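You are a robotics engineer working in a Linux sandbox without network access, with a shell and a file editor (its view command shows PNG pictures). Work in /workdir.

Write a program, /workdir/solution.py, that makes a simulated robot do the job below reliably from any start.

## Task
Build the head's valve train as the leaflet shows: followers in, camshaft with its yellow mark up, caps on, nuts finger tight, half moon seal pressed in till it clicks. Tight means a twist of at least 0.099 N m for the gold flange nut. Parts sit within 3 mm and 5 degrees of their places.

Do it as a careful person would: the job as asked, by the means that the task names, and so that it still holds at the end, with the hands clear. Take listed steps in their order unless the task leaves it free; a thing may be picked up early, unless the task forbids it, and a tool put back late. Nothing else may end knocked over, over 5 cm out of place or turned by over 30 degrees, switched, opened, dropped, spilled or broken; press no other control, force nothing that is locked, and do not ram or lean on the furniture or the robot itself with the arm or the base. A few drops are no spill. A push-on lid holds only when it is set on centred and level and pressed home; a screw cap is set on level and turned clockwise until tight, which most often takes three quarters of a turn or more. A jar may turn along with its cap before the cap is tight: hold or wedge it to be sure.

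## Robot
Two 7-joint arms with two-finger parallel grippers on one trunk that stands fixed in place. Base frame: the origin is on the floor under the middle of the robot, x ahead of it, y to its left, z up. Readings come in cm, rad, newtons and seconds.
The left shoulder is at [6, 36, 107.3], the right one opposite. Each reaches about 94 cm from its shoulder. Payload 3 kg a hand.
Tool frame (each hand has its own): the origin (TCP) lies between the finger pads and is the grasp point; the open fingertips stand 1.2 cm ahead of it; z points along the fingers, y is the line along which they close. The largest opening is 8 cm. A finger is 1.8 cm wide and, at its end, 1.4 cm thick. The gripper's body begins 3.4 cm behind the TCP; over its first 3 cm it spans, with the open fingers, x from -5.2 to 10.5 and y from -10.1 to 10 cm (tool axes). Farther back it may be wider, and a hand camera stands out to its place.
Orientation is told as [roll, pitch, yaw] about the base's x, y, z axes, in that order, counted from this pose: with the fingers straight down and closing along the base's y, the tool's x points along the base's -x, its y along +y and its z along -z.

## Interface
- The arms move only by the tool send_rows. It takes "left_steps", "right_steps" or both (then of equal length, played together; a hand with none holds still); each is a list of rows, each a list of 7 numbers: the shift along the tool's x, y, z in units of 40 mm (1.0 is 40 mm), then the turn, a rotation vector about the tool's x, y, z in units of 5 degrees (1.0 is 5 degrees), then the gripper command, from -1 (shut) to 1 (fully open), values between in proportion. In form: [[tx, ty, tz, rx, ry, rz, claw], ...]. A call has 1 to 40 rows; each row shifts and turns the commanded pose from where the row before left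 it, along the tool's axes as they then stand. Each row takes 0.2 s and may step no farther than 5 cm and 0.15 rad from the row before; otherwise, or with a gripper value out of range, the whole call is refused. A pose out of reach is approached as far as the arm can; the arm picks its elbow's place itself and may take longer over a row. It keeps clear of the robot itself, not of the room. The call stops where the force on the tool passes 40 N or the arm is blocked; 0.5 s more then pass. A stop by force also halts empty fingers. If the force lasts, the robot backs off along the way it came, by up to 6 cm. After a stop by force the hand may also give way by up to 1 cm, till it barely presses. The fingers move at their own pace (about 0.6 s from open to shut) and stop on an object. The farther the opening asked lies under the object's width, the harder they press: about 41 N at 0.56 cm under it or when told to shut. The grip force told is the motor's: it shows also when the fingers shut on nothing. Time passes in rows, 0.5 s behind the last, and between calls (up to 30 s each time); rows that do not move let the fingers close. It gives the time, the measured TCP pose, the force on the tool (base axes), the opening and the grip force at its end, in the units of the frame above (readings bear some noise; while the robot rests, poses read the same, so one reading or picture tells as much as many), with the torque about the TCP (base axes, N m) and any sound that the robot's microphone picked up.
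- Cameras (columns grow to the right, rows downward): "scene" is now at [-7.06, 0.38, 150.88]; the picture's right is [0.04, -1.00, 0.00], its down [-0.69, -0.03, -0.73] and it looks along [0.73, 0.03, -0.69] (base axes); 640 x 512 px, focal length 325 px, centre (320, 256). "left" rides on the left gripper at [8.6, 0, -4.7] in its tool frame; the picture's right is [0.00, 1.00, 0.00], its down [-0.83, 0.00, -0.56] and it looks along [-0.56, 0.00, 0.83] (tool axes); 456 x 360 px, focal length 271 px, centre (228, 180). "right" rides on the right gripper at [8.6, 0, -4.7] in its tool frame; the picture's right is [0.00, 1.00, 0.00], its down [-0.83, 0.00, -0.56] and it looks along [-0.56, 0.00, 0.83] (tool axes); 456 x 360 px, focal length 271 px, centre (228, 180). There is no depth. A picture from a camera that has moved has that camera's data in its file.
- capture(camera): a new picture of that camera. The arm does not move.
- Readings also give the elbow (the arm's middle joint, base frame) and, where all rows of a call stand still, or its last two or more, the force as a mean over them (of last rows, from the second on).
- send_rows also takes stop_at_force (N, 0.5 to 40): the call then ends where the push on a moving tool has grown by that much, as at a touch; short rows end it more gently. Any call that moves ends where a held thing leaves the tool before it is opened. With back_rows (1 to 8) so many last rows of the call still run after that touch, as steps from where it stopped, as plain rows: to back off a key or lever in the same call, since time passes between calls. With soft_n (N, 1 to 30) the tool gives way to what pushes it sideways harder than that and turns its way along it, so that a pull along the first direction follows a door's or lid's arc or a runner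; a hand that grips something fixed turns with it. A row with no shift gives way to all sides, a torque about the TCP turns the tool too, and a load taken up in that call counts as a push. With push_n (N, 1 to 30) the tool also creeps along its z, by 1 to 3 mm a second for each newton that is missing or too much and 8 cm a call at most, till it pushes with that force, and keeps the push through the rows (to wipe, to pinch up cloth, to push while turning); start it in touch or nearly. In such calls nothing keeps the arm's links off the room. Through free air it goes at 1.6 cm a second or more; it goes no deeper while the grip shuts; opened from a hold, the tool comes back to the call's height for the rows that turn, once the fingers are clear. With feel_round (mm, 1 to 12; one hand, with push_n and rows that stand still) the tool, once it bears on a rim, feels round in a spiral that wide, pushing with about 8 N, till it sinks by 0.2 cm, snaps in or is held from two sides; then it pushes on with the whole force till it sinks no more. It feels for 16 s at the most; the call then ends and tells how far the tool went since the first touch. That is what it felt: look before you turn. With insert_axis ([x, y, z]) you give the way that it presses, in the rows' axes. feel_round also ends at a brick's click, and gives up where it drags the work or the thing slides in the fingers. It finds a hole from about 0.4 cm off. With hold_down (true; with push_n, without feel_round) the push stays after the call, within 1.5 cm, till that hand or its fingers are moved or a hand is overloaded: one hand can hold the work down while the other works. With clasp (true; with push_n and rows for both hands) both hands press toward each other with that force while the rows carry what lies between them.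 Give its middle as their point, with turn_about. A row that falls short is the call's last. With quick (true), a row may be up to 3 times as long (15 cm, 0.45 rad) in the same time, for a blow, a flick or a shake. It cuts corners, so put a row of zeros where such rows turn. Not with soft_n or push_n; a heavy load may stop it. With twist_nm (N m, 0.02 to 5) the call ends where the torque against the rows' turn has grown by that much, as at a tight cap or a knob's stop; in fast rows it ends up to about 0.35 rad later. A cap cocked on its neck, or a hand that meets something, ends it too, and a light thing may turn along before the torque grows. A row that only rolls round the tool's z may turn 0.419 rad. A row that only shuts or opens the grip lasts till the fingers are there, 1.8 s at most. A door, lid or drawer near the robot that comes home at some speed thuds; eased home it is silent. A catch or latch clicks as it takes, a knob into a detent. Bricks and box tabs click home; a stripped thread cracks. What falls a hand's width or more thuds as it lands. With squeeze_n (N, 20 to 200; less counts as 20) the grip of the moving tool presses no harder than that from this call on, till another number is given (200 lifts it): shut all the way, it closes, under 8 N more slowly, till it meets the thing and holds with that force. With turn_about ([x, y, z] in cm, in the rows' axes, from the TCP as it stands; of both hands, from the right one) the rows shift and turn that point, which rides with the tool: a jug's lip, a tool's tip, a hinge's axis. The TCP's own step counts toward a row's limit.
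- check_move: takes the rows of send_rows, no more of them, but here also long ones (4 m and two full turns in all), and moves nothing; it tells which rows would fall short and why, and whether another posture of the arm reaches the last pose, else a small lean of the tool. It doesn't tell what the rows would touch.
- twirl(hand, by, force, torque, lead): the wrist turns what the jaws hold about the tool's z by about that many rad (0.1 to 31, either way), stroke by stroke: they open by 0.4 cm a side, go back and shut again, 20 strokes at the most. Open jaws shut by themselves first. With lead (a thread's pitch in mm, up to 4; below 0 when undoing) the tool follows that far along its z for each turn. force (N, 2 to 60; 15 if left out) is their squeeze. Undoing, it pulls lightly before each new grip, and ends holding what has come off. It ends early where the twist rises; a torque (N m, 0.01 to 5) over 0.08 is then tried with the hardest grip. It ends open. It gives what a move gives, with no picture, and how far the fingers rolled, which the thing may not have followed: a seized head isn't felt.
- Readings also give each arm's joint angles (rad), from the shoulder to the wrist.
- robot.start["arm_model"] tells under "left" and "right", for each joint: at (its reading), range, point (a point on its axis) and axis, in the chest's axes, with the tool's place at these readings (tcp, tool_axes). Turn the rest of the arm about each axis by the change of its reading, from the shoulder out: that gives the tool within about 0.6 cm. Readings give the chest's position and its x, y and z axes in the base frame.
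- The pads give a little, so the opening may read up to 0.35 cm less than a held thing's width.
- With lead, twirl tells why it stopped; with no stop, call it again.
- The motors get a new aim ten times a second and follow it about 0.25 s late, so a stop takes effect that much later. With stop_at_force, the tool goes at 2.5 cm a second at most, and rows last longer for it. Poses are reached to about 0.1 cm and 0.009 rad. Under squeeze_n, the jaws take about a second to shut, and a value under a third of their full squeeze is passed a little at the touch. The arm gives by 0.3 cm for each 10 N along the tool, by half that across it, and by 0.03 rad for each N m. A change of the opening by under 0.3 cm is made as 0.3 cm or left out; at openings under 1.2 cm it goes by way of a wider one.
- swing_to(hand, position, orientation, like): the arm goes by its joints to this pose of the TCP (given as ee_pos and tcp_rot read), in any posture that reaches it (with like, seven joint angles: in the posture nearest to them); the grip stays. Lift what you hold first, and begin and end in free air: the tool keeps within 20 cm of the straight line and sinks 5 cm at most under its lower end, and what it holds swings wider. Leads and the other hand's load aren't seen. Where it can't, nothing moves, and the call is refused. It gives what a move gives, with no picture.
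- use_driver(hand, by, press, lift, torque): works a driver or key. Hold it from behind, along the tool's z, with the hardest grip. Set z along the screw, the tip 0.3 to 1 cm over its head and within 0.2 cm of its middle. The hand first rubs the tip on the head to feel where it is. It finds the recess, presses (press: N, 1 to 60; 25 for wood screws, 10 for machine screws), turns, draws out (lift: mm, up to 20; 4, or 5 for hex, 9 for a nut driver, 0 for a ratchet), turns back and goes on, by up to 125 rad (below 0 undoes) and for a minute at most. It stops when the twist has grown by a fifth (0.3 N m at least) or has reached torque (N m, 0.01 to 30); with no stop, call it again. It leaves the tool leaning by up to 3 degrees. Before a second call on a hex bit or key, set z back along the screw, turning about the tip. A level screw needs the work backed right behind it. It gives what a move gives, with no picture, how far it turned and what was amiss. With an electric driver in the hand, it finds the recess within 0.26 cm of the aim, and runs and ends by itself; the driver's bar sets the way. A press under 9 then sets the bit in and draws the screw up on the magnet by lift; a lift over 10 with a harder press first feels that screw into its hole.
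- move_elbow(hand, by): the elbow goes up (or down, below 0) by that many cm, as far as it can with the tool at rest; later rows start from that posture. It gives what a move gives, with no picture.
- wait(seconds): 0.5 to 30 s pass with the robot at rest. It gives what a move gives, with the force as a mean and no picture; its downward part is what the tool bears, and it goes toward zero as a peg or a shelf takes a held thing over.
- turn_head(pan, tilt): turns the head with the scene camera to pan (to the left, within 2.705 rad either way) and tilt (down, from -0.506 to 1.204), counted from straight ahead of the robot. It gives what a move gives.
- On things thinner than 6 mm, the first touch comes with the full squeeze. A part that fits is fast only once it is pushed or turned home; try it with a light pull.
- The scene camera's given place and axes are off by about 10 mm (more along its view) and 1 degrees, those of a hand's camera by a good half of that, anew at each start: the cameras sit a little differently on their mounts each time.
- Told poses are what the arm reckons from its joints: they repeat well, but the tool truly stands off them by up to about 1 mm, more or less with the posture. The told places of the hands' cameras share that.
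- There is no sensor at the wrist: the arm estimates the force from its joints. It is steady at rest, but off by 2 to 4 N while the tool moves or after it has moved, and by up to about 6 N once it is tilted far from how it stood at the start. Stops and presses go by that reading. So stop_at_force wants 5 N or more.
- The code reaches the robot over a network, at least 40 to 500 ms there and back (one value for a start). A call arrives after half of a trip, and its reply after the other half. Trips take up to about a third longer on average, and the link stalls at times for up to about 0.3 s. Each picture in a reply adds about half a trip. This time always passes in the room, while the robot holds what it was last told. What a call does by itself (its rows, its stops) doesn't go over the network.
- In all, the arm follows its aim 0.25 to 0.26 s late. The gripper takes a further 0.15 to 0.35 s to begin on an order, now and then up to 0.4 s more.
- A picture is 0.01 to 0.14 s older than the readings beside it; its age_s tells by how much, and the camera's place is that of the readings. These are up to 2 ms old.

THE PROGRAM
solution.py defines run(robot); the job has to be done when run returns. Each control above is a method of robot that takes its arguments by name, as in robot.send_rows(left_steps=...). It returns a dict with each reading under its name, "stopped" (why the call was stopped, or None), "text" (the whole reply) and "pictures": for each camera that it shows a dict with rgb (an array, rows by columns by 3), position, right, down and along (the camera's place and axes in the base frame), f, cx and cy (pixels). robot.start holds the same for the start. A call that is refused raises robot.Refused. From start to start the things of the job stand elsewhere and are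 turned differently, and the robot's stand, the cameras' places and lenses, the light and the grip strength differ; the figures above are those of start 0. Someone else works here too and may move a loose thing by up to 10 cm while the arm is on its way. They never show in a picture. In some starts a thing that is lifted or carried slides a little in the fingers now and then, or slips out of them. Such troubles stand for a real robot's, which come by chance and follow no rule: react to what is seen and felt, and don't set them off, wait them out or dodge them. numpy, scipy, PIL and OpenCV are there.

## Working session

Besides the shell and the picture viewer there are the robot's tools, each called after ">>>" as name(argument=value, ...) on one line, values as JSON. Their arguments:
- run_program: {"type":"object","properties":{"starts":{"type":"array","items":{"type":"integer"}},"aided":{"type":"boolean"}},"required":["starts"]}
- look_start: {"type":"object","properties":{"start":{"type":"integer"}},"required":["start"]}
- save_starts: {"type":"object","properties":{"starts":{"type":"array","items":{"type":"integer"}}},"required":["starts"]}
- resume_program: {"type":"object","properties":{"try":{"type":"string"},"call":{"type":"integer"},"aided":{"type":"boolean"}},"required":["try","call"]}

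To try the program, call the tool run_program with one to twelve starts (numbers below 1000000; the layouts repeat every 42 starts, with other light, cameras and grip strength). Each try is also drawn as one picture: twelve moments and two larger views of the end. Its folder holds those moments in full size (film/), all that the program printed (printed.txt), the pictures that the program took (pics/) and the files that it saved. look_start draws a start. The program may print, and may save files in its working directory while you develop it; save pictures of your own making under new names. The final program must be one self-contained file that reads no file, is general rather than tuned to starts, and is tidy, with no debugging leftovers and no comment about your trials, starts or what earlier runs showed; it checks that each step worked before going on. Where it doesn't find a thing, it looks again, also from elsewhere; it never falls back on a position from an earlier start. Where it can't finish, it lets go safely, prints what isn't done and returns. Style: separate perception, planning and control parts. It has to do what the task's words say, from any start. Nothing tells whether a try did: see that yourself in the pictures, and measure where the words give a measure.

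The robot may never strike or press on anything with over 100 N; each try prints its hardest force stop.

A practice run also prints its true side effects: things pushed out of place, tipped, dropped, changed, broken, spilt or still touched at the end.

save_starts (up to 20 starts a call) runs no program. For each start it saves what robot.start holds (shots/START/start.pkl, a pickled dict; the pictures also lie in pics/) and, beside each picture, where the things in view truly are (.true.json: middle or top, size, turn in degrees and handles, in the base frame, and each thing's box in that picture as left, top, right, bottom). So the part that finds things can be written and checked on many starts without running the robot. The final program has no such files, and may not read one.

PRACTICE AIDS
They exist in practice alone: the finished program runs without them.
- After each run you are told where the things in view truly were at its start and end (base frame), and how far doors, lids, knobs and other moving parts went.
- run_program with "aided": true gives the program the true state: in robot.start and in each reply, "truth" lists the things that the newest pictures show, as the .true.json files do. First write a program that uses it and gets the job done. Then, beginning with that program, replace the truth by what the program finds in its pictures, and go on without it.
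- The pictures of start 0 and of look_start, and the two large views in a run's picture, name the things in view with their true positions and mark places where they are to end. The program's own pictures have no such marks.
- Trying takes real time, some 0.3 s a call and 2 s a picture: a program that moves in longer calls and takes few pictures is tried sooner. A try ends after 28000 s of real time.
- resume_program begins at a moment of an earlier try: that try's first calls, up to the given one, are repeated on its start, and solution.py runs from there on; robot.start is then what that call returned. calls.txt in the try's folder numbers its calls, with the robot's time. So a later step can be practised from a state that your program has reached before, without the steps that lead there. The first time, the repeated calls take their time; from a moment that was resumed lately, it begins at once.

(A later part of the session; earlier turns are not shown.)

```bash
cd /workdir; awk '$2+0>=150 && $2+0<=215' runs/026_start14/log.txt | grep -v "calib \|< grasp\|likeness" | cut -c1-220; grep -A6 "check_seat cap" runs/026_start0/log.txt | head -8 | cut -c1-200; grep -B9 -m1 "check_seat cap" runs/026_start0/log.txt | cut -c1-220; grep -h "OFF AIM" runs/026*/log.txt | cut -c1-330 | head
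```

```text
[  153.2]      #62 right 11 {'stop_at_force': 6} (0.01 -12.28 -0.87 | 90.0 -11.2 -0.1) gap 2.9 F [0.9, -2.6, 1.0] |  
[  157.1]    look 21 right (-0.01 -12.16 3.60 | 90.0 -11.2 -0.1) true follower head [  0.05 -12.28  -3.05] tool [ 1.41 -0.05  6.5 ] yaw 0.0 tilt 0
[  157.1]    > check_seat follower(-0.00 -12.15 -4.35 | 90.0 0.0 0.0) (0.00 -12.15 -4.35 | 0.0 0.0 0.0) view21
[  157.1]  > fit follower (0.00 -6.85 -4.35 | 0.0 0.0 0.0)
[  157.1]    < plan [follower(-7.34 27.79 -10.67 | 7.1 0.0 0.0), Leg[left take(-7.34 27.79 -7.77 | -72.9 -0.0 0.0) leave(-27.00 26.75 -9.15 | -70.0 -0.0 -0.0) last=False w=3.0 cost=0.18]] cpu 4.7
[  157.1]    > measure follower(-7.34 27.79 -10.67 | 7.1 0.0 0.0) left (-7.34 27.79 -7.77 | 107.1 0.0 180.0)
[  172.2]      look 22 left (-7.23 27.82 1.34 | -73.0 -0.1 0.1) true follower head [-7.25 27.98 -9.79] tool [ 0.18  0.01 11.13] yaw -103.0 tilt 0
[  174.5]      look 23 left (-7.30 27.78 -4.28 | -73.0 -0.1 0.1) true follower head [-7.25 27.98 -9.79] tool [0.19 0.1  5.51] yaw -103.0 tilt 0
[  174.5]    < plan [follower(-7.27 27.99 -11.10 | 7.1 0.0 0.0), Leg[left take(-7.27 27.99 -8.12 | -72.9 5.0 -0.0) leave(-27.00 26.75 -9.08 | -70.0 5.0 -0.0) last=False w=3.0 cost=0.23]] cpu 1.1
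[  174.5]    > grasp 
[  181.5]      #73 left 5 {'stop_at_force': 9} (-7.27 28.05 -8.10 | -72.8 4.9 0.3) gap 4.3 F [-0.4, 1.0, 2.7] |  
[  183.9]      #74 left 3 {'squeeze_n': 60} (-7.25 28.04 -8.11 | -72.8 4.8 0.3) gap 2.9 F [-1.1, 1.0, 2.2] |  
[  183.9]    look 24 left (-7.25 28.04 -8.11 | -72.8 4.8 0.3) true follower head [-7.25 27.98 -9.79] tool [-0.2  -0.03  1.67] yaw -103.0 tilt 0
[  183.9]    < seen [(-0.33 -0.02 3.01 | -180.0 6.2 -180.0), 0.543] cpu 0.0
[  186.4]    > set_down hold(-0.30 0.00 2.97 | 180.0 5.0 180.0) (-27.00 26.75 -12.05 | -70.0 0.0 0.0)
[  189.7]      look 25 left (-26.94 26.71 -6.91 | -69.9 5.0 0.2) true follower head [-26.95  26.72  -8.59] tool [-0.13 -0.01  1.67] yaw -100.0 tilt 0
[  189.7]      < seen [(-0.32 -0.02 3.01 | -180.0 5.8 -180.0), 0.624] cpu 0.0
[  189.7]      < seen [(-0.32 -0.02 3.01 | -180.0 5.9 -180.0), 0.621] cpu 0.0
[  195.5]      #80 left 14 {'stop_at_force': 6} (-27.01 26.67 -9.76 | -70.0 5.1 -0.3) gap 2.9 F [-2.1, 0.4, 1.3] |  
[  197.2]      #81 left 2 {} (-27.01 26.68 -9.75 | -70.0 5.1 -0.3) gap 3.7 F [-2.0, 0.4, 2.1] |  ['heard: thud']
[  199.1]    < plan [follower(-27.01 26.64 -12.75 | -70.0 0.1 -0.3), Leg[right take(-27.00 26.64 -9.77 | 90.0 5.0 0.3) leave(0.00 -6.85 -0.23 | 90.0 5.0 0.0) last=True w=3.0 cost=0.15]] cpu 0.2
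[  199.1]    > measure follower(-27.01 26.64 -12.75 | -70.0 0.1 -0.3) right (-27.00 26.64 -9.77 | -90.0 -5.0 179.7)
[  207.8]      look 26 right (-26.99 26.59 -0.88 | 90.0 5.2 0.2) 
[  210.1]      look 27 right (-26.96 26.60 -6.31 | 90.0 4.8 0.4) 
[  210.1]    PRINT the follower is not where it was
[  210.1]    > search follower [-26.96  26.6 ]
[  210.1]      > survey follower -26.962 26.595
[  214.0]        look 28 right (-36.08 31.87 5.30 | 150.4 41.9 0.4) 
[  214.0]      > survey follower -16 20
[  501.4]    > check_seat cap(-0.00 0.00 0.00 | 0.0 0.0 0.0) (0.00 0.00 0.00 | 0.0 0.0 0.0) view66
[  501.4]      likeness cap(0.08 -0.03 0.97 | -0.7 0.0 0.0) [view66] 0.22
[  501.4]    PRINT the cap does not show in its place
[  501.4]    > search cap [-0.1  -0.02]
[  501.4]      > survey cap -0.095 -0.020
[  507.4]        look 67 right (-9.30 5.29 5.27 | 150.1 42.0 0.3) true cap head [ 0.   -0.03  1.02] tool [ 5.12 -0.07 10.33] yaw -89.0 tilt 0
[  507.4]      > survey cap -15 -1
--
[  484.4]    < grasp (0.48 0.00 2.66 | 180.0 -11.0 180.0) cpu 0.0
[  484.4]    look 64 right (-9.00 -26.59 -8.61 | 88.6 -11.0 0.1) true cap head [ -8.99 -26.63 -10.18] tool [ 0.34 -0.01  1.53] yaw -2.0 tilt 0
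[  484.4]    < seen [(0.49 0.03 2.70 | -180.0 -11.1 -180.0), 0.689] cpu 0.0
[  486.4]    > insert hold(0.48 0.00 2.66 | 180.0 -11.0 180.0) (-0.00 0.00 1.10 | 0.0 0.0 0.0)
[  492.3]      look 65 right (0.01 -0.09 6.84 | -0.3 -11.2 0.1) true cap head [ 0.   -0.13  5.22] tool [ 0.33 -0.04  1.59] yaw -91.0 tilt 0
[  492.3]      < seen [(0.50 0.03 2.71 | -180.0 -11.3 -180.0), 0.577] cpu 0.0
[  492.3]      < seen [(0.49 0.03 2.70 | -180.0 -11.2 -180.0), 0.572] cpu 0.0
[  498.5]      #240 right 19 {'stop_at_force': 6} (0.00 -0.00 3.42 | 0.2 -10.9 0.1) gap 1.55 F [2.0, -0.4, 1.3] | row 18 (right hand): TOUCH; the commanded pose now lies on the row's line, as far along as the tool got 
[  501.4]    look 66 right (-0.10 -0.02 7.94 | 0.2 -10.9 0.1) true cap head [ 0.   -0.03  1.02] tool [ 1.21 -0.02  6.81] yaw -89.0 tilt 0
[  501.4]    > check_seat cap(-0.00 0.00 0.00 | 0.0 0.0 0.0) (0.00 0.00 0.00 | 0.0 0.0 0.0) view66
[  678.1]      OFF AIM (0.24 -26.83 -6.44 | 88.4 -11.0 -0.0) (0.27 -26.82 -6.93 | 88.3 -11.1 0.3) [-0.168, 1.044, 0.337, 1.3, -0.129, 0.827, -1.447] ['chest position: [0.01, 0.01, 107.31]', 'chest axes: [[1.0, 0.0, 0.0], [0.0, 1.0, 0.0], [0.0, 0.0, 1.0]]', 'head pan, tilt: [0.04, 0.757]']
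[  678.7]      OFF AIM (-0.07 0.00 6.35 | -180.0 11.0 0.0) (-0.16 0.07 6.85 | -179.7 10.9 -0.1) [-2.213, -1.192, 2.21, 0.988, 0.852, 1.121, -2.974] ['chest position: [-0.0, 0.01, 107.3]', 'chest axes: [[1.0, 0.0, 0.0002], [0.0, 1.0, 0.0], [-0.0002, 0.0, 1.0]]', 'head pan, tilt: [-0.075, 0.759]']
[  680.0]      OFF AIM (-0.07 0.00 6.35 | -180.0 11.0 0.0) (-0.08 0.09 6.82 | 179.9 11.5 0.0) [-2.208, -1.194, 2.206, 0.993, 0.852, 1.11, -2.967] ['chest position: [-0.02, 0.01, 107.3]', 'chest axes: [[1.0, 0.0, 0.0004], [0.0, 1.0, 0.0], [-0.0004, 0.0, 1.0]]', 'head pan, tilt: [-0.075, 0.759]']
[  681.3]      OFF AIM (-0.07 0.00 6.35 | -180.0 11.0 0.0) (-0.07 0.08 6.82 | 180.0 11.5 -0.2) [-2.21, -1.194, 2.208, 0.993, 0.853, 1.11, -2.969] ['chest position: [-0.07, 0.0, 107.3]', 'chest axes: [[1.0, 0.0, 0.0006], [0.0, 1.0, 0.0], [-0.0006, 0.0, 1.0]]', 'head pan, tilt: [-0.075, 0.759]']
[  687.2]      OFF AIM (1.57 -26.84 -6.41 | 86.2 11.1 0.1) (1.35 -27.09 -7.80 | 86.2 11.4 0.8) [-2.438, -1.445, 2.075, 1.054, 0.979, 1.194, -1.674] ['chest position: [0.01, 0.0, 107.31]', 'chest axes: [[1.0, 0.0, 0.0], [0.0, 1.0, 0.0], [0.0, 0.0, 1.0]]', 'head pan, tilt: [-0.075, 0.759]']
```

```bash
cd /workdir; wc -l dev/src/*.py; cat dev/src/a_geometry.py dev/src/b_things.py
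```

```text
  150 dev/src/a_geometry.py
  147 dev/src/b_things.py
  121 dev/src/c_perception.py
  243 dev/src/d_finding.py
  334 dev/src/e_planning.py
  122 dev/src/f_control.py
  463 dev/src/g_job.py
 1580 total
"""Builds the valve train of a cylinder head with two arms.

The order is the leaflet's: followers, camshaft, caps, nuts, half moon seal.
Lengths are in cm, angles in degrees and forces in N; a pose is a 4 x 4 matrix.

The file has five parts: geometry, perception, planning, control and the job.
"""
import itertools
from contextlib import suppress
from dataclasses import dataclass, replace

import cv2
import numpy as np
from scipy.ndimage import gaussian_filter1d, map_coordinates
from scipy.optimize import least_squares
from scipy.spatial.transform import Rotation


class Trouble(Exception):
    """A step did not work out; the caller may try it again."""


# ============================================================================
# Geometry: poses, and the shapes of the head, the parts and the hand
# ============================================================================

def shift(x=0.0, y=0.0, z=0.0):
    pose = np.eye(4)
    pose[:3, 3] = x, y, z
    return pose


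def spin(x=0.0, y=0.0, z=0.0):
    """The pose turned by a rotation vector."""
    pose = np.eye(4)
    pose[:3, :3] = Rotation.from_rotvec([x, y, z], degrees=True).as_matrix()
    return pose


def inverse(pose):
    return np.linalg.inv(pose)


def apply(pose, points):
    return np.asarray(points, float) @ pose[:3, :3].T + pose[:3, 3]


def wrap(angle):
    return (angle + 180) % 360 - 180


def yaw_of(pose):
    return np.degrees(np.arctan2(pose[1, 0], pose[0, 0]))


def angle_between(a, b):
    return np.degrees(np.arccos(np.clip(a @ b / np.linalg.norm(a) / np.linalg.norm(b), -1, 1)))


def sin(angle):
    return np.sin(np.radians(angle))


def cos(angle):
    return np.cos(np.radians(angle))


FINGERS_DOWN = spin(y=180)


def tool_pose(position, yaw=0.0, pitch=0.0, roll=0.0):
    """A positive pitch leans the wrist away from the camera's side."""
    return shift(*position) @ spin(z=yaw) @ spin(y=pitch) @ spin(x=roll) @ FINGERS_DOWN


def arc(radius, start=0, end=360, count=24):
    angles = np.linspace(start, end, count, endpoint=end - start < 360)
    return radius * np.c_[cos(angles), sin(angles)]


class Prism:
    """An anticlockwise outline drawn out from low to high along the last of its axes."""

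    GRAIN = 0.04

    def __init__(self, outline, low, high, axes="xyz"):
        self.outline, self.low, self.high = np.array(outline, float), low, high
        self.axes = np.eye(3)[["xyz".index(axis) for axis in axes]]
        self.corner = self.outline.min(0) - 2 * self.GRAIN
        cells = np.round((self.outline - self.corner) / self.GRAIN).astype(np.int32)
        mask = cv2.fillPoly(np.zeros(cells.max(0)[::-1] + 3, np.uint8), [cells], 1)
        self.mask = cv2.erode(mask, np.ones((3, 3), np.uint8)).T > 0

    @property
    def corners(self):
        return np.array([[*corner, level] for corner in self.outline for level in (self.low, self.high)]) @ self.axes

    def contains(self, points):
        local = points @ self.axes.T
        cells = np.round((local[..., :2] - self.corner) / self.GRAIN).astype(int)
        cells = np.clip(cells, 0, np.array(self.mask.shape) - 1)
        between = (local[..., 2] > self.low + self.GRAIN) & (local[..., 2] < self.high - self.GRAIN)
        return between & self.mask[cells[..., 0], cells[..., 1]]

    def edges(self, spacing):
        """Rows of point, tangent, normal (only where the surface is round) and dark side."""
        rows, none = [], np.zeros(3)
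        sides = np.roll(self.outline, -1, 0) - self.outline
        normals = sides[:, ::-1] * [1, -1] / np.linalg.norm(sides, axis=1)[:, None]
        for corner, side, normal, before in zip(self.outline, sides, normals, np.roll(normals, 1, 0)):
            for share, level in itertools.product(shares(np.linalg.norm(side), spacing), (self.low, self.high)):
                rows.append([[*corner + share * side, level], [-normal[1], normal[0], 0], none, none])
            rounded = [*(normal + before) / 2, 0] if angle_between(normal, before) < 25 else none
            for share in shares(self.high - self.low, spacing):
                rows.append([[*corner, self.low + share * (self.high - self.low)], [0, 0, 1], rounded, none])
        return np.array(rows, float) @ self.axes


def shares(length, spacing):
    count = max(1, round(length / spacing))
    return (np.arange(count) + 0.5) / count


def dark_disc(centre, radius, count=24):
    """Edge rows of a hole or a dark face that looks along z."""
    outward = np.c_[arc(1, count=count), np.zeros(count)]
    return np.stack([centre + radius * outward, np.cross([0, 0, 1], outward), 0 * outward, -outward], 1)


class Shape:
    """A part as the cameras see it: the edges of some prisms, and its dark discs."""

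    def __init__(self, prisms, discs=(), spacing=0.25):
        self.prisms = prisms
        self.rows = np.concatenate([prism.edges(spacing) for prism in prisms] + list(discs))
        self.centre = (self.points.min(0) + self.points.max(0)) / 2

    @property
    def points(self):
        return self.rows[:, 0]

    def seen_from(self, eye):
        """The edge rows that show from a point of the part's own frame."""
        sight = eye - self.points
        sight /= np.linalg.norm(sight, axis=1)[:, None]
        shows = np.abs(np.sum(self.rows[:, 2] * sight, 1)) < sin(7.5)
        shows &= np.abs(np.sum(self.rows[:, 1] * sight, 1)) < cos(20)
        rays = self.points[shows, None] + np.geomspace(0.1, 6, 24)[:, None] * sight[shows, None]
        hidden = np.any([prism.contains(rays).any(1) for prism in self.prisms], 0)
        return self.rows[shows][~hidden]


# The head's frame lies on the camshaft's axis at the middle bearing, with z up,
# y toward the seal's end and x across, away from the robot.
BORES = (12.15, 6.85, 2.65, -2.65, -6.85, -12.15)
BEARINGS = (0.0, 9.5, -9.5)
STUD_X, STUD_TOP = 2.4, 3.1
NOTCH_Y = 15.07
BENCH_Z, FLOOR_Z = -12.05, -2.55
BOLT_HOLES = np.array([[x, y, -2.25] for x in (-4.16, 4.16) for y in (-13.58, -4.76, 4.76, 13.58)])
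BOLT_HOLE_RADIUS = 0.46

# Obstacles are blocks of (middle x, middle y, half x, half y, top) in their owner's frame.
HEAD_BLOCKS = (
    [(0, 0, 6.2, 15.4, FLOOR_Z), (0, 0, 7.4, 14, FLOOR_Z)]
    + [(x, y, 1.05, 1.05, z) for x, y, z in BOLT_HOLES]
    + [(side * 5.85, 0, 0.35, 15.4, 0) for side in (-1, 1)]
    + [(0, side * NOTCH_Y, 6.2, 0.3, 0) for side in (-1, 1)]
    + [(0, side * 11.3, 9.3, 2.0, BENCH_Z + 2.5) for side in (-1, 1)]
    + [(0, y, 3.35, 0.8, 0) for y in BEARINGS]
    + [(x, y, 0.4, 0.4, STUD_TOP) for x in (-STUD_X, STUD_X) for y in BEARINGS])
LEAFLET_BLOCKS = [(22 + step, 0, 11, 21, 1.5 * max(0, step - 3)) for step in range(0, 20, 2)]
RACK_POSE, RACK_BLOCKS = shift(-4.4, 36.8) @ spin(z=8), [(37, 16.5, 38, 17.5, 16.5)]
IGNITION_BLOCKS = [(0, -73, 25, 20, 5), (35, -65, 20, 20, 18)]
FIXED_BLOCKS = HEAD_BLOCKS + LEAFLET_BLOCKS + IGNITION_BLOCKS
REST_PLATE = -3.3
REST_BLOCKS = [(0, 0, 3.6, 13.5, REST_PLATE), (0, 9.5, 2.6, 1, 0), (0, -9.5, 2.6, 1, 0)]

SPROCKET_Y, MARK_RADIUS = -16.45, 3.1


@dataclass(eq=False)
class Kind:
    """A sort of part. Its frame has the axes of the head's when it is built in.

    It looks the same after a turn by symmetry about its z.
    """

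    name: str
    shape: Shape
    symmetry: int


def follower_shape():
    return Shape([Prism(arc(1.48), 0, 2.55)], [dark_disc([0, 0, 2.6], 1.215, 48)])


def camshaft_shape():
    stretches = [(1.1, SPROCKET_Y, 14.0), (3.1, SPROCKET_Y - 0.35, SPROCKET_Y + 0.35)]
    stretches += [(1.2, y - 0.9, y + 0.9) for y in BEARINGS]
    stretches += [(1.6, y - 0.7, y + 0.7) for y in BORES]
    stretches += [(1.55, y - 0.15, y + 0.15) for y in (-8.35, -10.65)]
    return Shape([Prism(arc(radius), low, high, "zxy") for radius, low, high in stretches], spacing=0.4)


def cap_shape():
    back = [(3.35, 0), (3.35, 1.9), (1.7, 2), (0.8, 2.12), (-0.8, 2.12), (-1.7, 2), (-3.35, 1.9), (-3.35, 0)]
    body = Prism(np.vstack([back, arc(1.2, 180, 0, 12)]), -0.8, 0.8, "xzy")
    return Shape([body], [dark_disc([x, 0, 2], 0.42) for x in (-STUD_X, STUD_X)])


def nut_shape():
    prisms = [Prism(arc(0.75, count=6), 0.15, 1.05), Prism(arc(0.78), 0, 0.15)]
    return Shape(prisms, [dark_disc([0, 0, z], 0.38) for z in (0, 1.1)], spacing=0.12)


def seal_shape(cradled=False):
    layers = [(1.67, -0.66, -0.35), (1.4, -0.55, 0.55), (1.67, 0.35, 0.66)]
    prisms = [Prism(arc(radius, 180, 360, 13), low, high, "xzy") for radius, low, high in layers]
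    if cradled:
        block = [(-2.42, -0.84), (-2.42, -1.75), (2.42, -1.75), (2.42, -0.84)]
        prisms.append(Prism(np.vstack([block, arc(1.67, 330, 210, 9)]), -0.7, 0.7, "xzy"))
    shape = Shape(prisms, spacing=0.15)
    flush = np.all(np.abs(shape.points) < [1.38, 0.6, 0.01], 1) | (np.abs(np.abs(shape.points[:, 1]) - 0.55) < 1e-6)
    shape.rows = shape.rows[~flush]
    return shape


FOLLOWER = Kind("follower", follower_shape(), 10)
CAMSHAFT = Kind("camshaft", camshaft_shape(), 360)
CAP = Kind("cap", cap_shape(), 180)
NUT = Kind("nut", nut_shape(), 60)
SEAL = Kind("seal", seal_shape(), 180)
CRADLED_SEAL = seal_shape(cradled=True)


@dataclass(eq=False)
class Part:
    """One part. Its clarity tells how well the pictures showed it when it was found."""

    kind: Kind
    pose: np.ndarray
    cradled: bool = False
    fitted: bool = False
    clarity: float = 0.0

    @property
    def shape(self):
        return CRADLED_SEAL if self.cradled else self.kind.shape

    @property
    def centre(self):
        return apply(self.pose, self.shape.centre)

    @property
    def foot(self):
        return apply(self.pose, self.shape.points)[:, 2].min()

    @property
    def upright(self):
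        return self.pose[2, 2] > cos(12)

    def at(self, pose):
        return replace(self, pose=pose)

    def resting(self, x, y, level, yaw=0.0):
        """The part turned by a yaw and set on a level surface with its middle over x, y."""
        turned = self.at(spin(z=yaw) @ self.pose)
        return self.at(shift(x - turned.centre[0], y - turned.centre[1], level - turned.foot) @ turned.pose)


def box_points(x, y, z, spacing=0.9):
    """Points on the faces of a box that is given by its three spans."""
    ticks = [np.linspace(low, high, int(np.ceil(abs(high - low) / spacing)) + 1) for low, high in (x, y, z)]
    points = np.stack(np.meshgrid(*ticks), -1).reshape(-1, 3)
    return points[np.any((points == [x[0], y[0], z[0]]) | (points == [x[1], y[1], z[1]]), 1)]


# The hand in its tool frame: body, rear tab, camera and wrist.
CAMERA_MOUNT = shift(8.6, 0, -4.7) @ spin(y=-34.17) @ spin(z=90)
HAND_BODY = np.vstack([
    box_points((-1.95, 1.95), (-10.1, 10.1), (-7, -3.4), 1.0),
    box_points((-3.1, 3.1), (-10.1, 10.1), (-11, -7), 2.1),
    box_points((-5.2, -3.1), (-1.8, 1.8), (-7, -4.5)),
    box_points((2, 9.5), (-1.8, 1.8), (-6, -4.7)),
    box_points((9.5, 10.8), (-1.8, 1.8), (-8, -6)),
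    box_points((-4.8, 4.8), (-9.5, 9.5), (-15, -11), 2.4),
    box_points((-4.8, 4.8), (-4.8, 4.8), (-28, -15), 2.4)])
WRIST_BACK, WRIST_OFFSET = 20.7, 8.8
WRIST_JOINT = box_points((-6, 6), (-6, 6), (-6, 6), 3)


def finger_points(opening):
    finger = np.vstack([box_points((-0.9, 0.9), (0, 1.4), (-0.6, 1.2)),
                        box_points((-1.1, 1.1), (0, 2.0), (-1.8, -0.9)),
                        box_points((-1.1, 1.1), (0, 2.7), (-3.4, -2.2))]) + [0, opening / 2, 0]
    return np.vstack([finger, finger * [1, -1, 1]])
```

```bash
cd /workdir; cat dev/src/c_perception.py dev/src/d_finding.py
```

```text
# ============================================================================
# Perception: the hand cameras, the head's place and the parts' poses
# ============================================================================

class View:
    """A hand camera's picture, with the poses of the tool and the camera and the fingers' gap.

    With a relief, what that hides is left out when a part is fitted to the picture.
    """

    def __init__(self, picture, tool, mount, gap):
        self.rgb = picture["rgb"].astype(np.float32)
        self.focal = picture["f"]
        self.middle = np.array([picture["cx"], picture["cy"]]) - 0.5
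        self.tool, self.mount, self.gap = tool, mount, gap
        self.edges = edge_field(self.rgb)
        self.relief = None

    @property
    def eye(self):
        return (self.tool @ self.mount)[:3, 3]

    def project(self, points, mount=None):
        local = apply(inverse(self.tool @ (self.mount if mount is None else mount)), points)
        return self.middle + self.focal * local[..., :2] / np.maximum(local[..., 2:], 1e-3)

    def shows(self, points, margin=2):
        """Which points are in the picture and not behind the fingers."""
        pixels = self.project(points)
        shown = np.all((pixels >= margin) & (pixels < np.array(self.rgb.shape[1::-1]) - margin), -1)
        eye = self.mount[:3, 3]
        sights = apply(inverse(self.tool), points) - eye
        for face in (1.0, -1.0):
            share = (face - eye[0]) / np.minimum(sights[..., 0], -1e-3)
            _, y, z = np.moveaxis(eye + share[..., None] * sights, -1, 0)
            shown &= (share > 1) | (z > 1.35) | (np.abs(y) < self.gap / 2 - 0.05)
        return shown

    def colours(self, points):
        return sample(self.rgb, self.project(points))

    def plan(self, centre, radius, scale):
        """The level plane round a point as seen from above: colours, points, and which are in view."""
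        steps = np.arange(-round(radius * scale), round(radius * scale) + 1) / scale
        points = centre + np.stack([*np.meshgrid(steps, steps), np.zeros((len(steps),) * 2)], -1)
        return self.colours(points), points, self.shows(points)


def sample(image, pixels):
    if image.ndim == 3:
        return np.stack([sample(image[..., channel], pixels) for channel in range(3)], -1)
    return map_coordinates(image, [pixels[..., 1], pixels[..., 0]], order=1, mode="nearest")


def edge_field(rgb):
    """Gradients as complex numbers that point to the brighter side: about 1 on a clear edge, 0 beside it."""
    smooth = cv2.GaussianBlur(rgb, (0, 0), 0.8)
    slopes = (cv2.Scharr(smooth, -1, 1, 0) + 1j * cv2.Scharr(smooth, -1, 0, 1)) / 32
    slope = np.take_along_axis(slopes, np.abs(slopes).argmax(2)[..., None], 2)[..., 0]
    strength = np.abs(slope).astype(np.float32)
    grain = 0.3 + 1.5 * np.percentile(strength[strength > 0], 30)
    return slope / (cv2.dilate(strength, np.ones((5, 5), np.uint8)) + grain)


def visible_rows(part, view):
    rows = part.shape.seen_from(apply(inverse(part.pose), view.eye))
    return rows if view.relief is None else rows[~view.relief.hides(apply(part.pose, rows[:, 0]), view.eye)]


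def edge_profiles(part, view, offsets):
    """The part's visible edge points, their normals in the picture, and the evidence along these."""
    rows = visible_rows(part, view)
    rows = rows[view.shows(apply(part.pose, rows[:, 0]))]
    points = apply(part.pose, rows[:, 0])
    pixels = view.project(points)
    along, darker = ((view.project(apply(part.pose, rows[:, 0] + 0.01 * rows[:, k])) - pixels) @ [1, 1j] for k in (1, 3))
    normals = 1j * along / np.abs(along)
    sides = -np.sign((darker * normals.conj()).real) * rows[:, 3].any(1)
    spots = (pixels @ [1, 1j])[:, None] + offsets * normals[:, None]
    slopes = sample(view.edges, np.stack([spots.real, spots.imag], -1)) * normals.conj()[:, None]
    evidence = np.maximum(slopes.real ** 2 - 3 * slopes.imag ** 2, 0) * (slopes.real * sides[:, None] >= 0)
    return points, np.c_[normals.real, normals.imag], evidence, 1.0 + np.abs(sides)


def agreement(part, view):
    """The share of the part's edges that the picture bears out; edges of every direction must show."""
    _, normals, evidence, weights = edge_profiles(part, view, np.array([-0.7, 0, 0.7]))
    if len(weights) < 20 + len(visible_rows(part, view)) * (0.15 if part.kind is CAMSHAFT else 0.3):
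        return 0.0
    directions = np.c_[cos(np.arange(0, 180, 22.5)), sin(np.arange(0, 180, 22.5))]
    groups = weights * (directions @ normals.T) ** 8
    return np.exp(np.mean(np.log(0.01 + groups @ evidence.max(1) / (groups.sum(1) + 1e-6))))


def moved(pose, pivot, motion):
    """The pose after a motion of (shift, rotation vector) about a point."""
    return shift(*pivot + motion[:3]) @ spin(*motion[3:]) @ shift(*-pivot) @ pose


def align(part, views, freedoms):
    """Fits a part to the pictures; each freedom is a motion as large as the doubt about it."""
    freedoms = np.array(freedoms, float)
    offsets = np.arange(-24, 24.1, 0.5)
    trials = np.random.default_rng(0).uniform(-1, 1, (2500, len(freedoms)))
    for width in (1, 0.5, 0.25, 0.1, 0.04):
        votes = np.zeros(len(trials))
        for view in views:
            points, normals, evidence, weights = edge_profiles(part, view, offsets)
            if len(points) == 0:
                continue
            steps = [view.project(apply(moved(np.eye(4), part.centre, 0.01 * motion), points)) for motion in freedoms]
            gains = 100 * width * np.sum((np.array(steps) - view.project(points)) * normals, 2)
            blur = np.sqrt(np.mean(gains ** 2) * len(freedoms)) / len(trials) ** (1 / len(freedoms))
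            evidence = gaussian_filter1d(evidence, 0.5 + 2 * blur, axis=1)
            cells = np.clip(np.round(2 * (trials @ gains - offsets[0])).astype(int), 0, len(offsets) - 1)
            votes += evidence[np.arange(len(points)), cells] @ weights
        best = trials[np.argsort(votes)[-1 if width > 0.2 else -8:]].mean(0)
        part = part.at(moved(part.pose, part.centre, width * best @ freedoms))
    return part


def peaks(scores, apart, floor, count):
    """Row and column of the highest local maxima."""
    highest = cv2.dilate(scores, np.ones((2 * apart + 1,) * 2, np.uint8))
    cells = np.argwhere((scores >= highest) & (scores > floor))
    return cells[np.argsort(-scores[tuple(cells.T)])[:count]]


def bolt_holes_near(view, centre, radius):
    """Points of a level plane that look like one of the head's bolt holes, the best first."""
    scale = 10
    colours, points, shown = view.plan(centre, radius, scale)
    distance = np.hypot(*np.mgrid[-8:9, -8:9]) / scale
    template = np.clip((distance - BOLT_HOLE_RADIUS) * 6 + 0.5, 0, 1).astype(np.float32)
    scores = np.pad(cv2.matchTemplate(np.log(colours.mean(2) + 10), template, cv2.TM_CCOEFF_NORMED), 8) * shown
    return points[tuple(peaks(scores, 8, 0.65, 40).T)]


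def find_head(view):
    """A first pose of the head from the pattern of its bolt holes, or None."""
    best, most = None, 6
    pattern = BOLT_HOLES[:, 0] + 1j * BOLT_HOLES[:, 1]
    for depth in (24, 27, 30, 33, 37):
        below = view.eye - [0, 0, depth]
        spots = (bolt_holes_near(view, below, 0.9 * depth) - below) @ [1, 1j, 0]
        for (a, b), row in itertools.product(itertools.permutations(spots, 2), range(4)):
            factor = (b - a) / (pattern[row + 4] - pattern[row])
            if not 0.85 < abs(factor) < 1.15 or factor.real < 0:
                continue
            gaps = np.abs((a + factor * (pattern - pattern[row]))[:, None] - spots)
            met = gaps.min(1) < 0.9
            if met.sum() > most:
                factor, middle = np.polyfit(pattern[met], spots[gaps.argmin(1)[met]], 1)
                place = view.eye + np.array([middle.real, middle.imag, -depth]) / abs(factor)
                best = shift(*place) @ spin(z=np.angle(factor, deg=True)) @ shift(z=-BOLT_HOLES[0, 2])
                most = met.sum()
    return best


def bolt_hole_pixel(view, near, doubt):
    """The pixel of the middle of the bolt hole near a point, or None if no round hole shows there."""
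    grey = view.rgb.mean(2)
    outward = np.c_[arc(1, count=32), np.zeros(32)]
    circle = np.c_[outward[:, :2], np.ones(32)]
    radii = np.linspace(0.2, 0.8, 25)
    for centre in bolt_holes_near(view, near, doubt + 1)[:3]:
        for _ in range(4):
            spokes = sample(grey, view.project(centre + radii[:, None] * outward[:, None]))
            rise = np.maximum(np.diff(np.sqrt(spokes + 5)), 0) ** 2
            rim = rise @ (radii[1:] + radii[:-1]) / 2 / (rise.sum(1) + 1e-6)
            fit = np.linalg.lstsq(circle, rim, rcond=None)[0]
            centre = centre + [fit[0], fit[1], 0]
        dark = spokes[:, -1].min() > 1.3 * spokes[:, 0].mean()
        if dark and np.std(rim - circle @ fit) < 0.045 and abs(fit[2] - BOLT_HOLE_RADIUS) < 0.09:
            return view.project(centre)
    return None


class Calibration:
    """Fits the head's pose and the camera's place on the hand to the bolt holes in several views."""

    PRIOR = np.array([5, 5, 5, 10, 0.7, 0.7, 0.7, 0.7, 0.7, 0.7])
    WOBBLE = np.array([0.03, 0.03, 0.03, 0.06, 0.06, 0.06])

    def __init__(self):
        self.head, self.mount = np.eye(4), CAMERA_MOUNT
        self.middle, self.prior = np.zeros(10), self.PRIOR.copy()
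        self.sightings = []
        self.misfit = np.inf

    def add(self, view):
        view.mount = self.mount
        doubt = 3.0 if len(self.sightings) < 3 else 1.0
        pixels = [bolt_hole_pixel(view, hole, doubt) for hole in apply(self.head, BOLT_HOLES)]
        seen = [k for k, pixel in enumerate(pixels) if pixel is not None]
        if len(seen) >= 3:
            self.sightings.append((view, BOLT_HOLES[seen], np.array([pixels[k] for k in seen])))
            self.solve()

    def fix_height(self, height):
        """Takes in the head's height as a touch has told it."""
        self.middle[2], self.prior[2] = height, 0.02
        self.solve()

    @staticmethod
    def poses(values):
        return shift(*values[:3]) @ spin(z=values[3]), CAMERA_MOUNT @ shift(*values[4:7]) @ spin(*values[7:10])

    def misses(self, values):
        head, mount = self.poses(values)
        return np.concatenate([
            (view.project(apply(head, holes), mount @ shift(*wobble[:3]) @ spin(*wobble[3:])) - pixels).ravel()
            for (view, holes, pixels), wobble in zip(self.sightings, values[10:].reshape(-1, 6))])

    def solve(self):
        spread = np.r_[self.prior, np.tile(self.WOBBLE, len(self.sightings))]
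        middle = np.r_[self.middle, np.zeros(6 * len(self.sightings))]
        fit = least_squares(lambda v: np.r_[self.misses(v) / 0.2, (v - middle) / spread], middle, loss="soft_l1")
        self.head, self.mount = self.poses(fit.x)
        self.misfit = np.median(np.abs(self.misses(fit.x)))


def loose_freedoms(sideways, height, turn):
    return np.eye(6)[[0, 1, 2, 5]] * np.array([sideways, sideways, height, turn])[:, None]


def sighted_freedoms(part, view, sideways, height):
    """The doubt about a resting part that was seen in one picture: most along the line of sight."""
    freedoms = loose_freedoms(sideways, height, 1.5 if part.kind is CAMSHAFT else 10)
    sight = view.eye - part.centre
    freedoms[2, :3] = sight * height / sight[2]
    return freedoms[:3] if part.kind is FOLLOWER and abs(part.pose[2, 2]) > 0.99 else freedoms


def tilt_freedoms(angle):
    return np.vstack([loose_freedoms(0.25, 0.35, 0)[:3], angle * np.eye(6)[3:5]])


def held_freedoms(tool):
    """The doubt about a held part: it may sink between the pads and turn between them."""
    across, none = tool[:3, 1], np.zeros(3)
    return np.array([[0, 0, 0.5, 0, 0, 0], np.r_[0.12 * across, none], np.r_[none, 8 * across]])


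def wooden(colours):
    red, green, blue = np.moveaxis(colours + 4, -1, 0)
    return (red > 1.3 * blue) & (green > 0.6 * red) & (green < 0.92 * red) & (blue > 0.4 * green)


def golden(colours):
    red, green, blue = np.moveaxis(colours + 4, -1, 0)
    return (blue < 0.62 * green) & (green > 0.68 * red) & (green < 1.05 * red)


def colour_fit(part, view):
    """From 0 to 1, how well the picture has the part's colours where the part would be."""
    def colours(points):
        return view.colours(apply(part.pose, points))

    if part.cradled:
        ends = wooden(colours([[x, 0, -0.84] for x in (-2.05, 2.05)]))
        others = wooden(colours([[0, 0, 0], [0, -1.8, -1.75], [0, 1.8, -1.75], [-3.5, 0, -1.75], [3.5, 0, -1.75]]))
        return ends.any() and not others.any()
    if part.kind is CAMSHAFT:
        return 0.7 if mark_angle(part.pose, view) is None else 1.0
    inner = colours(part.shape.centre + 0.7 * (visible_rows(part, view)[:, 0] - part.shape.centre))
    if part.kind is FOLLOWER and part.upright:
        inner = colours(np.c_[arc(0.8), np.full(24, 2.6)])
    if part.kind is NUT:
        return golden(inner).mean() > 0.6
    usual = np.median(inner, 0)
    grey = usual.max() < 1.35 * usual.min() + 5
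    return grey and (part.kind is not SEAL or usual.mean() < np.percentile(view.rgb, 85))


def likely_places(model, colours, scale):
    """Where in a picture from above the colours allow for such a part."""
    if model.kind is NUT:
        return cv2.blur(golden(colours).astype(np.float32), (scale, scale)) > 0.3
    if model.cradled:
        _, labels, stats, _ = cv2.connectedComponentsWithStats(wooden(colours).astype(np.uint8))
        small = (stats[:, 2:4].max(1) < 7 * scale) & (stats[:, 4] > 0.3 * scale ** 2)
        return cv2.distanceTransform((~small[labels]).astype(np.uint8), cv2.DIST_L2, 3) < 2.2 * scale
    return True


def likeness(part, views):
    """How well some pictures show a part as it is thought to lie, from 0 to 1."""
    return np.mean([agreement(part, view) * colour_fit(part, view) for view in views])


def spot_parts(model, view, centre, radius, count):
    """Where, round a point of a level surface, the picture might show a part in the model's posture."""
    scale = 4 if model.kind is CAMSHAFT else 9
    size = np.linalg.norm(model.shape.points - model.shape.centre, axis=1).max()
    span = model.kind.symmetry if abs(model.pose[2, 2]) > 0.99 else 360
    yaws = np.arange(0, span, min(15, np.degrees(2.2 / scale / size)))
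    part = model.resting(*centre)
    level = np.percentile(apply(part.pose, visible_rows(part, view)[:, 0])[:, 2], 70)
    colours, points, shown = view.plan(np.r_[centre[:2], level], radius + size, scale)
    field = edge_field(colours) * shown
    half = int(size * scale * 1.3) + 3
    scores = []
    for yaw in yaws:
        part = model.resting(*centre, yaw)
        rows = visible_rows(part, view)
        spots, ahead, darker = (
            on_level(apply(part.pose, rows[:, 0] + 0.01 * step), view.eye, level) - (centre[0] + 1j * centre[1])
            for step in (0, rows[:, 1], rows[:, 3]))
        normals = 1j * (ahead - spots) / np.abs(ahead - spots)
        bright = -normals * np.sign(((darker - spots) * normals.conj()).real) * rows[:, 3].any(1)
        cells = np.clip(np.round(np.c_[spots.imag, spots.real] * scale).astype(int) + half, 0, 2 * half)
        weights = 1 / np.sum((normals[:, None] * normals.conj()).real ** 8, 1)
        score = correlate(field ** 2, cells, weights * normals ** 2, half)
        score += correlate(field, cells, weights * bright, half)
        scores.append(score / (weights @ (1 + np.abs(bright))))
    near = np.linalg.norm(points[..., :2] - centre[:2], axis=2) < radius
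    best = np.max(scores, 0) * near * likely_places(model, colours, scale)
    return [model.resting(*points[row, column, :2], centre[2], yaws[np.argmax([score[row, column] for score in scores])])
            for row, column in peaks(best.astype(np.float32), scale, 0.05, count)]


def on_level(points, eye, level):
    """Where the lines from the eye through points meet a level plane, as x + iy."""
    return (eye + (points - eye) * ((level - eye[2]) / (points[:, 2:] - eye[2]))) @ [1, 1j, 0]


def correlate(field, cells, values, half):
    kernel = np.zeros((2 * half + 1,) * 2, complex)
    np.add.at(kernel, tuple(cells.T), values)
    return sum(cv2.filter2D(part(field).astype(np.float32), -1, part(kernel).astype(np.float32))
               for part in (np.real, np.imag))


def mark_angle(pose, view):
    """By how much a camshaft is rolled about its y away from this pose, or None if its mark does not show."""
    angles = np.arange(-180.0, 180.0, 0.5)
    ring = np.c_[MARK_RADIUS * sin(angles), np.full(len(angles), SPROCKET_Y), MARK_RADIUS * cos(angles)]
    facing = (ring * [1, 0, 1]) @ apply(inverse(pose), view.eye) > 0
    colours = view.colours(apply(pose, ring))
    yellow = golden(colours) & (colours[:, 1] > 50) & facing & view.shows(apply(pose, ring))
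    spread = np.mean(np.exp(1j * np.radians(angles[yellow]))) if yellow.sum() > 8 else 0
    return np.angle(spread, deg=True) if abs(spread) > 0.98 else None


def bare_spots(views):
    """Rows of x, y, level and the room round it for places where the pictures show bare bench."""
    scale = 4
    plans = [view.plan(np.array([0, 0, BENCH_Z]), 45, scale) for view in views]
    points = plans[0][1]
    by_head = (np.abs(points[..., 0]) < 12) & (np.abs(points[..., 1]) < 21)
    by_head &= (np.abs(points[..., 0]) > 9) | (np.abs(points[..., 1]) > 17.5)
    bare = np.zeros(points.shape[:2], bool)
    for colours, _, shown in plans:
        tones = np.log(cv2.GaussianBlur(colours, (0, 0), 1) + 8)
        slope = np.hypot(cv2.Sobel(tones, -1, 1, 0), cv2.Sobel(tones, -1, 0, 1)).max(2) / 8 * scale
        smooth = shown & (slope < 0.3)
        if np.sum(smooth & by_head) > 100:
            change = tones - np.median(tones[smooth & by_head], 0)
            bare |= smooth & (np.ptp(change, axis=2) < 0.1) & (np.abs(change.mean(2)) < 0.8)
    room = cv2.distanceTransform(bare.astype(np.uint8), cv2.DIST_L2, 5) / scale
    return np.c_[points[room > 1.5], room[room > 1.5]]
```

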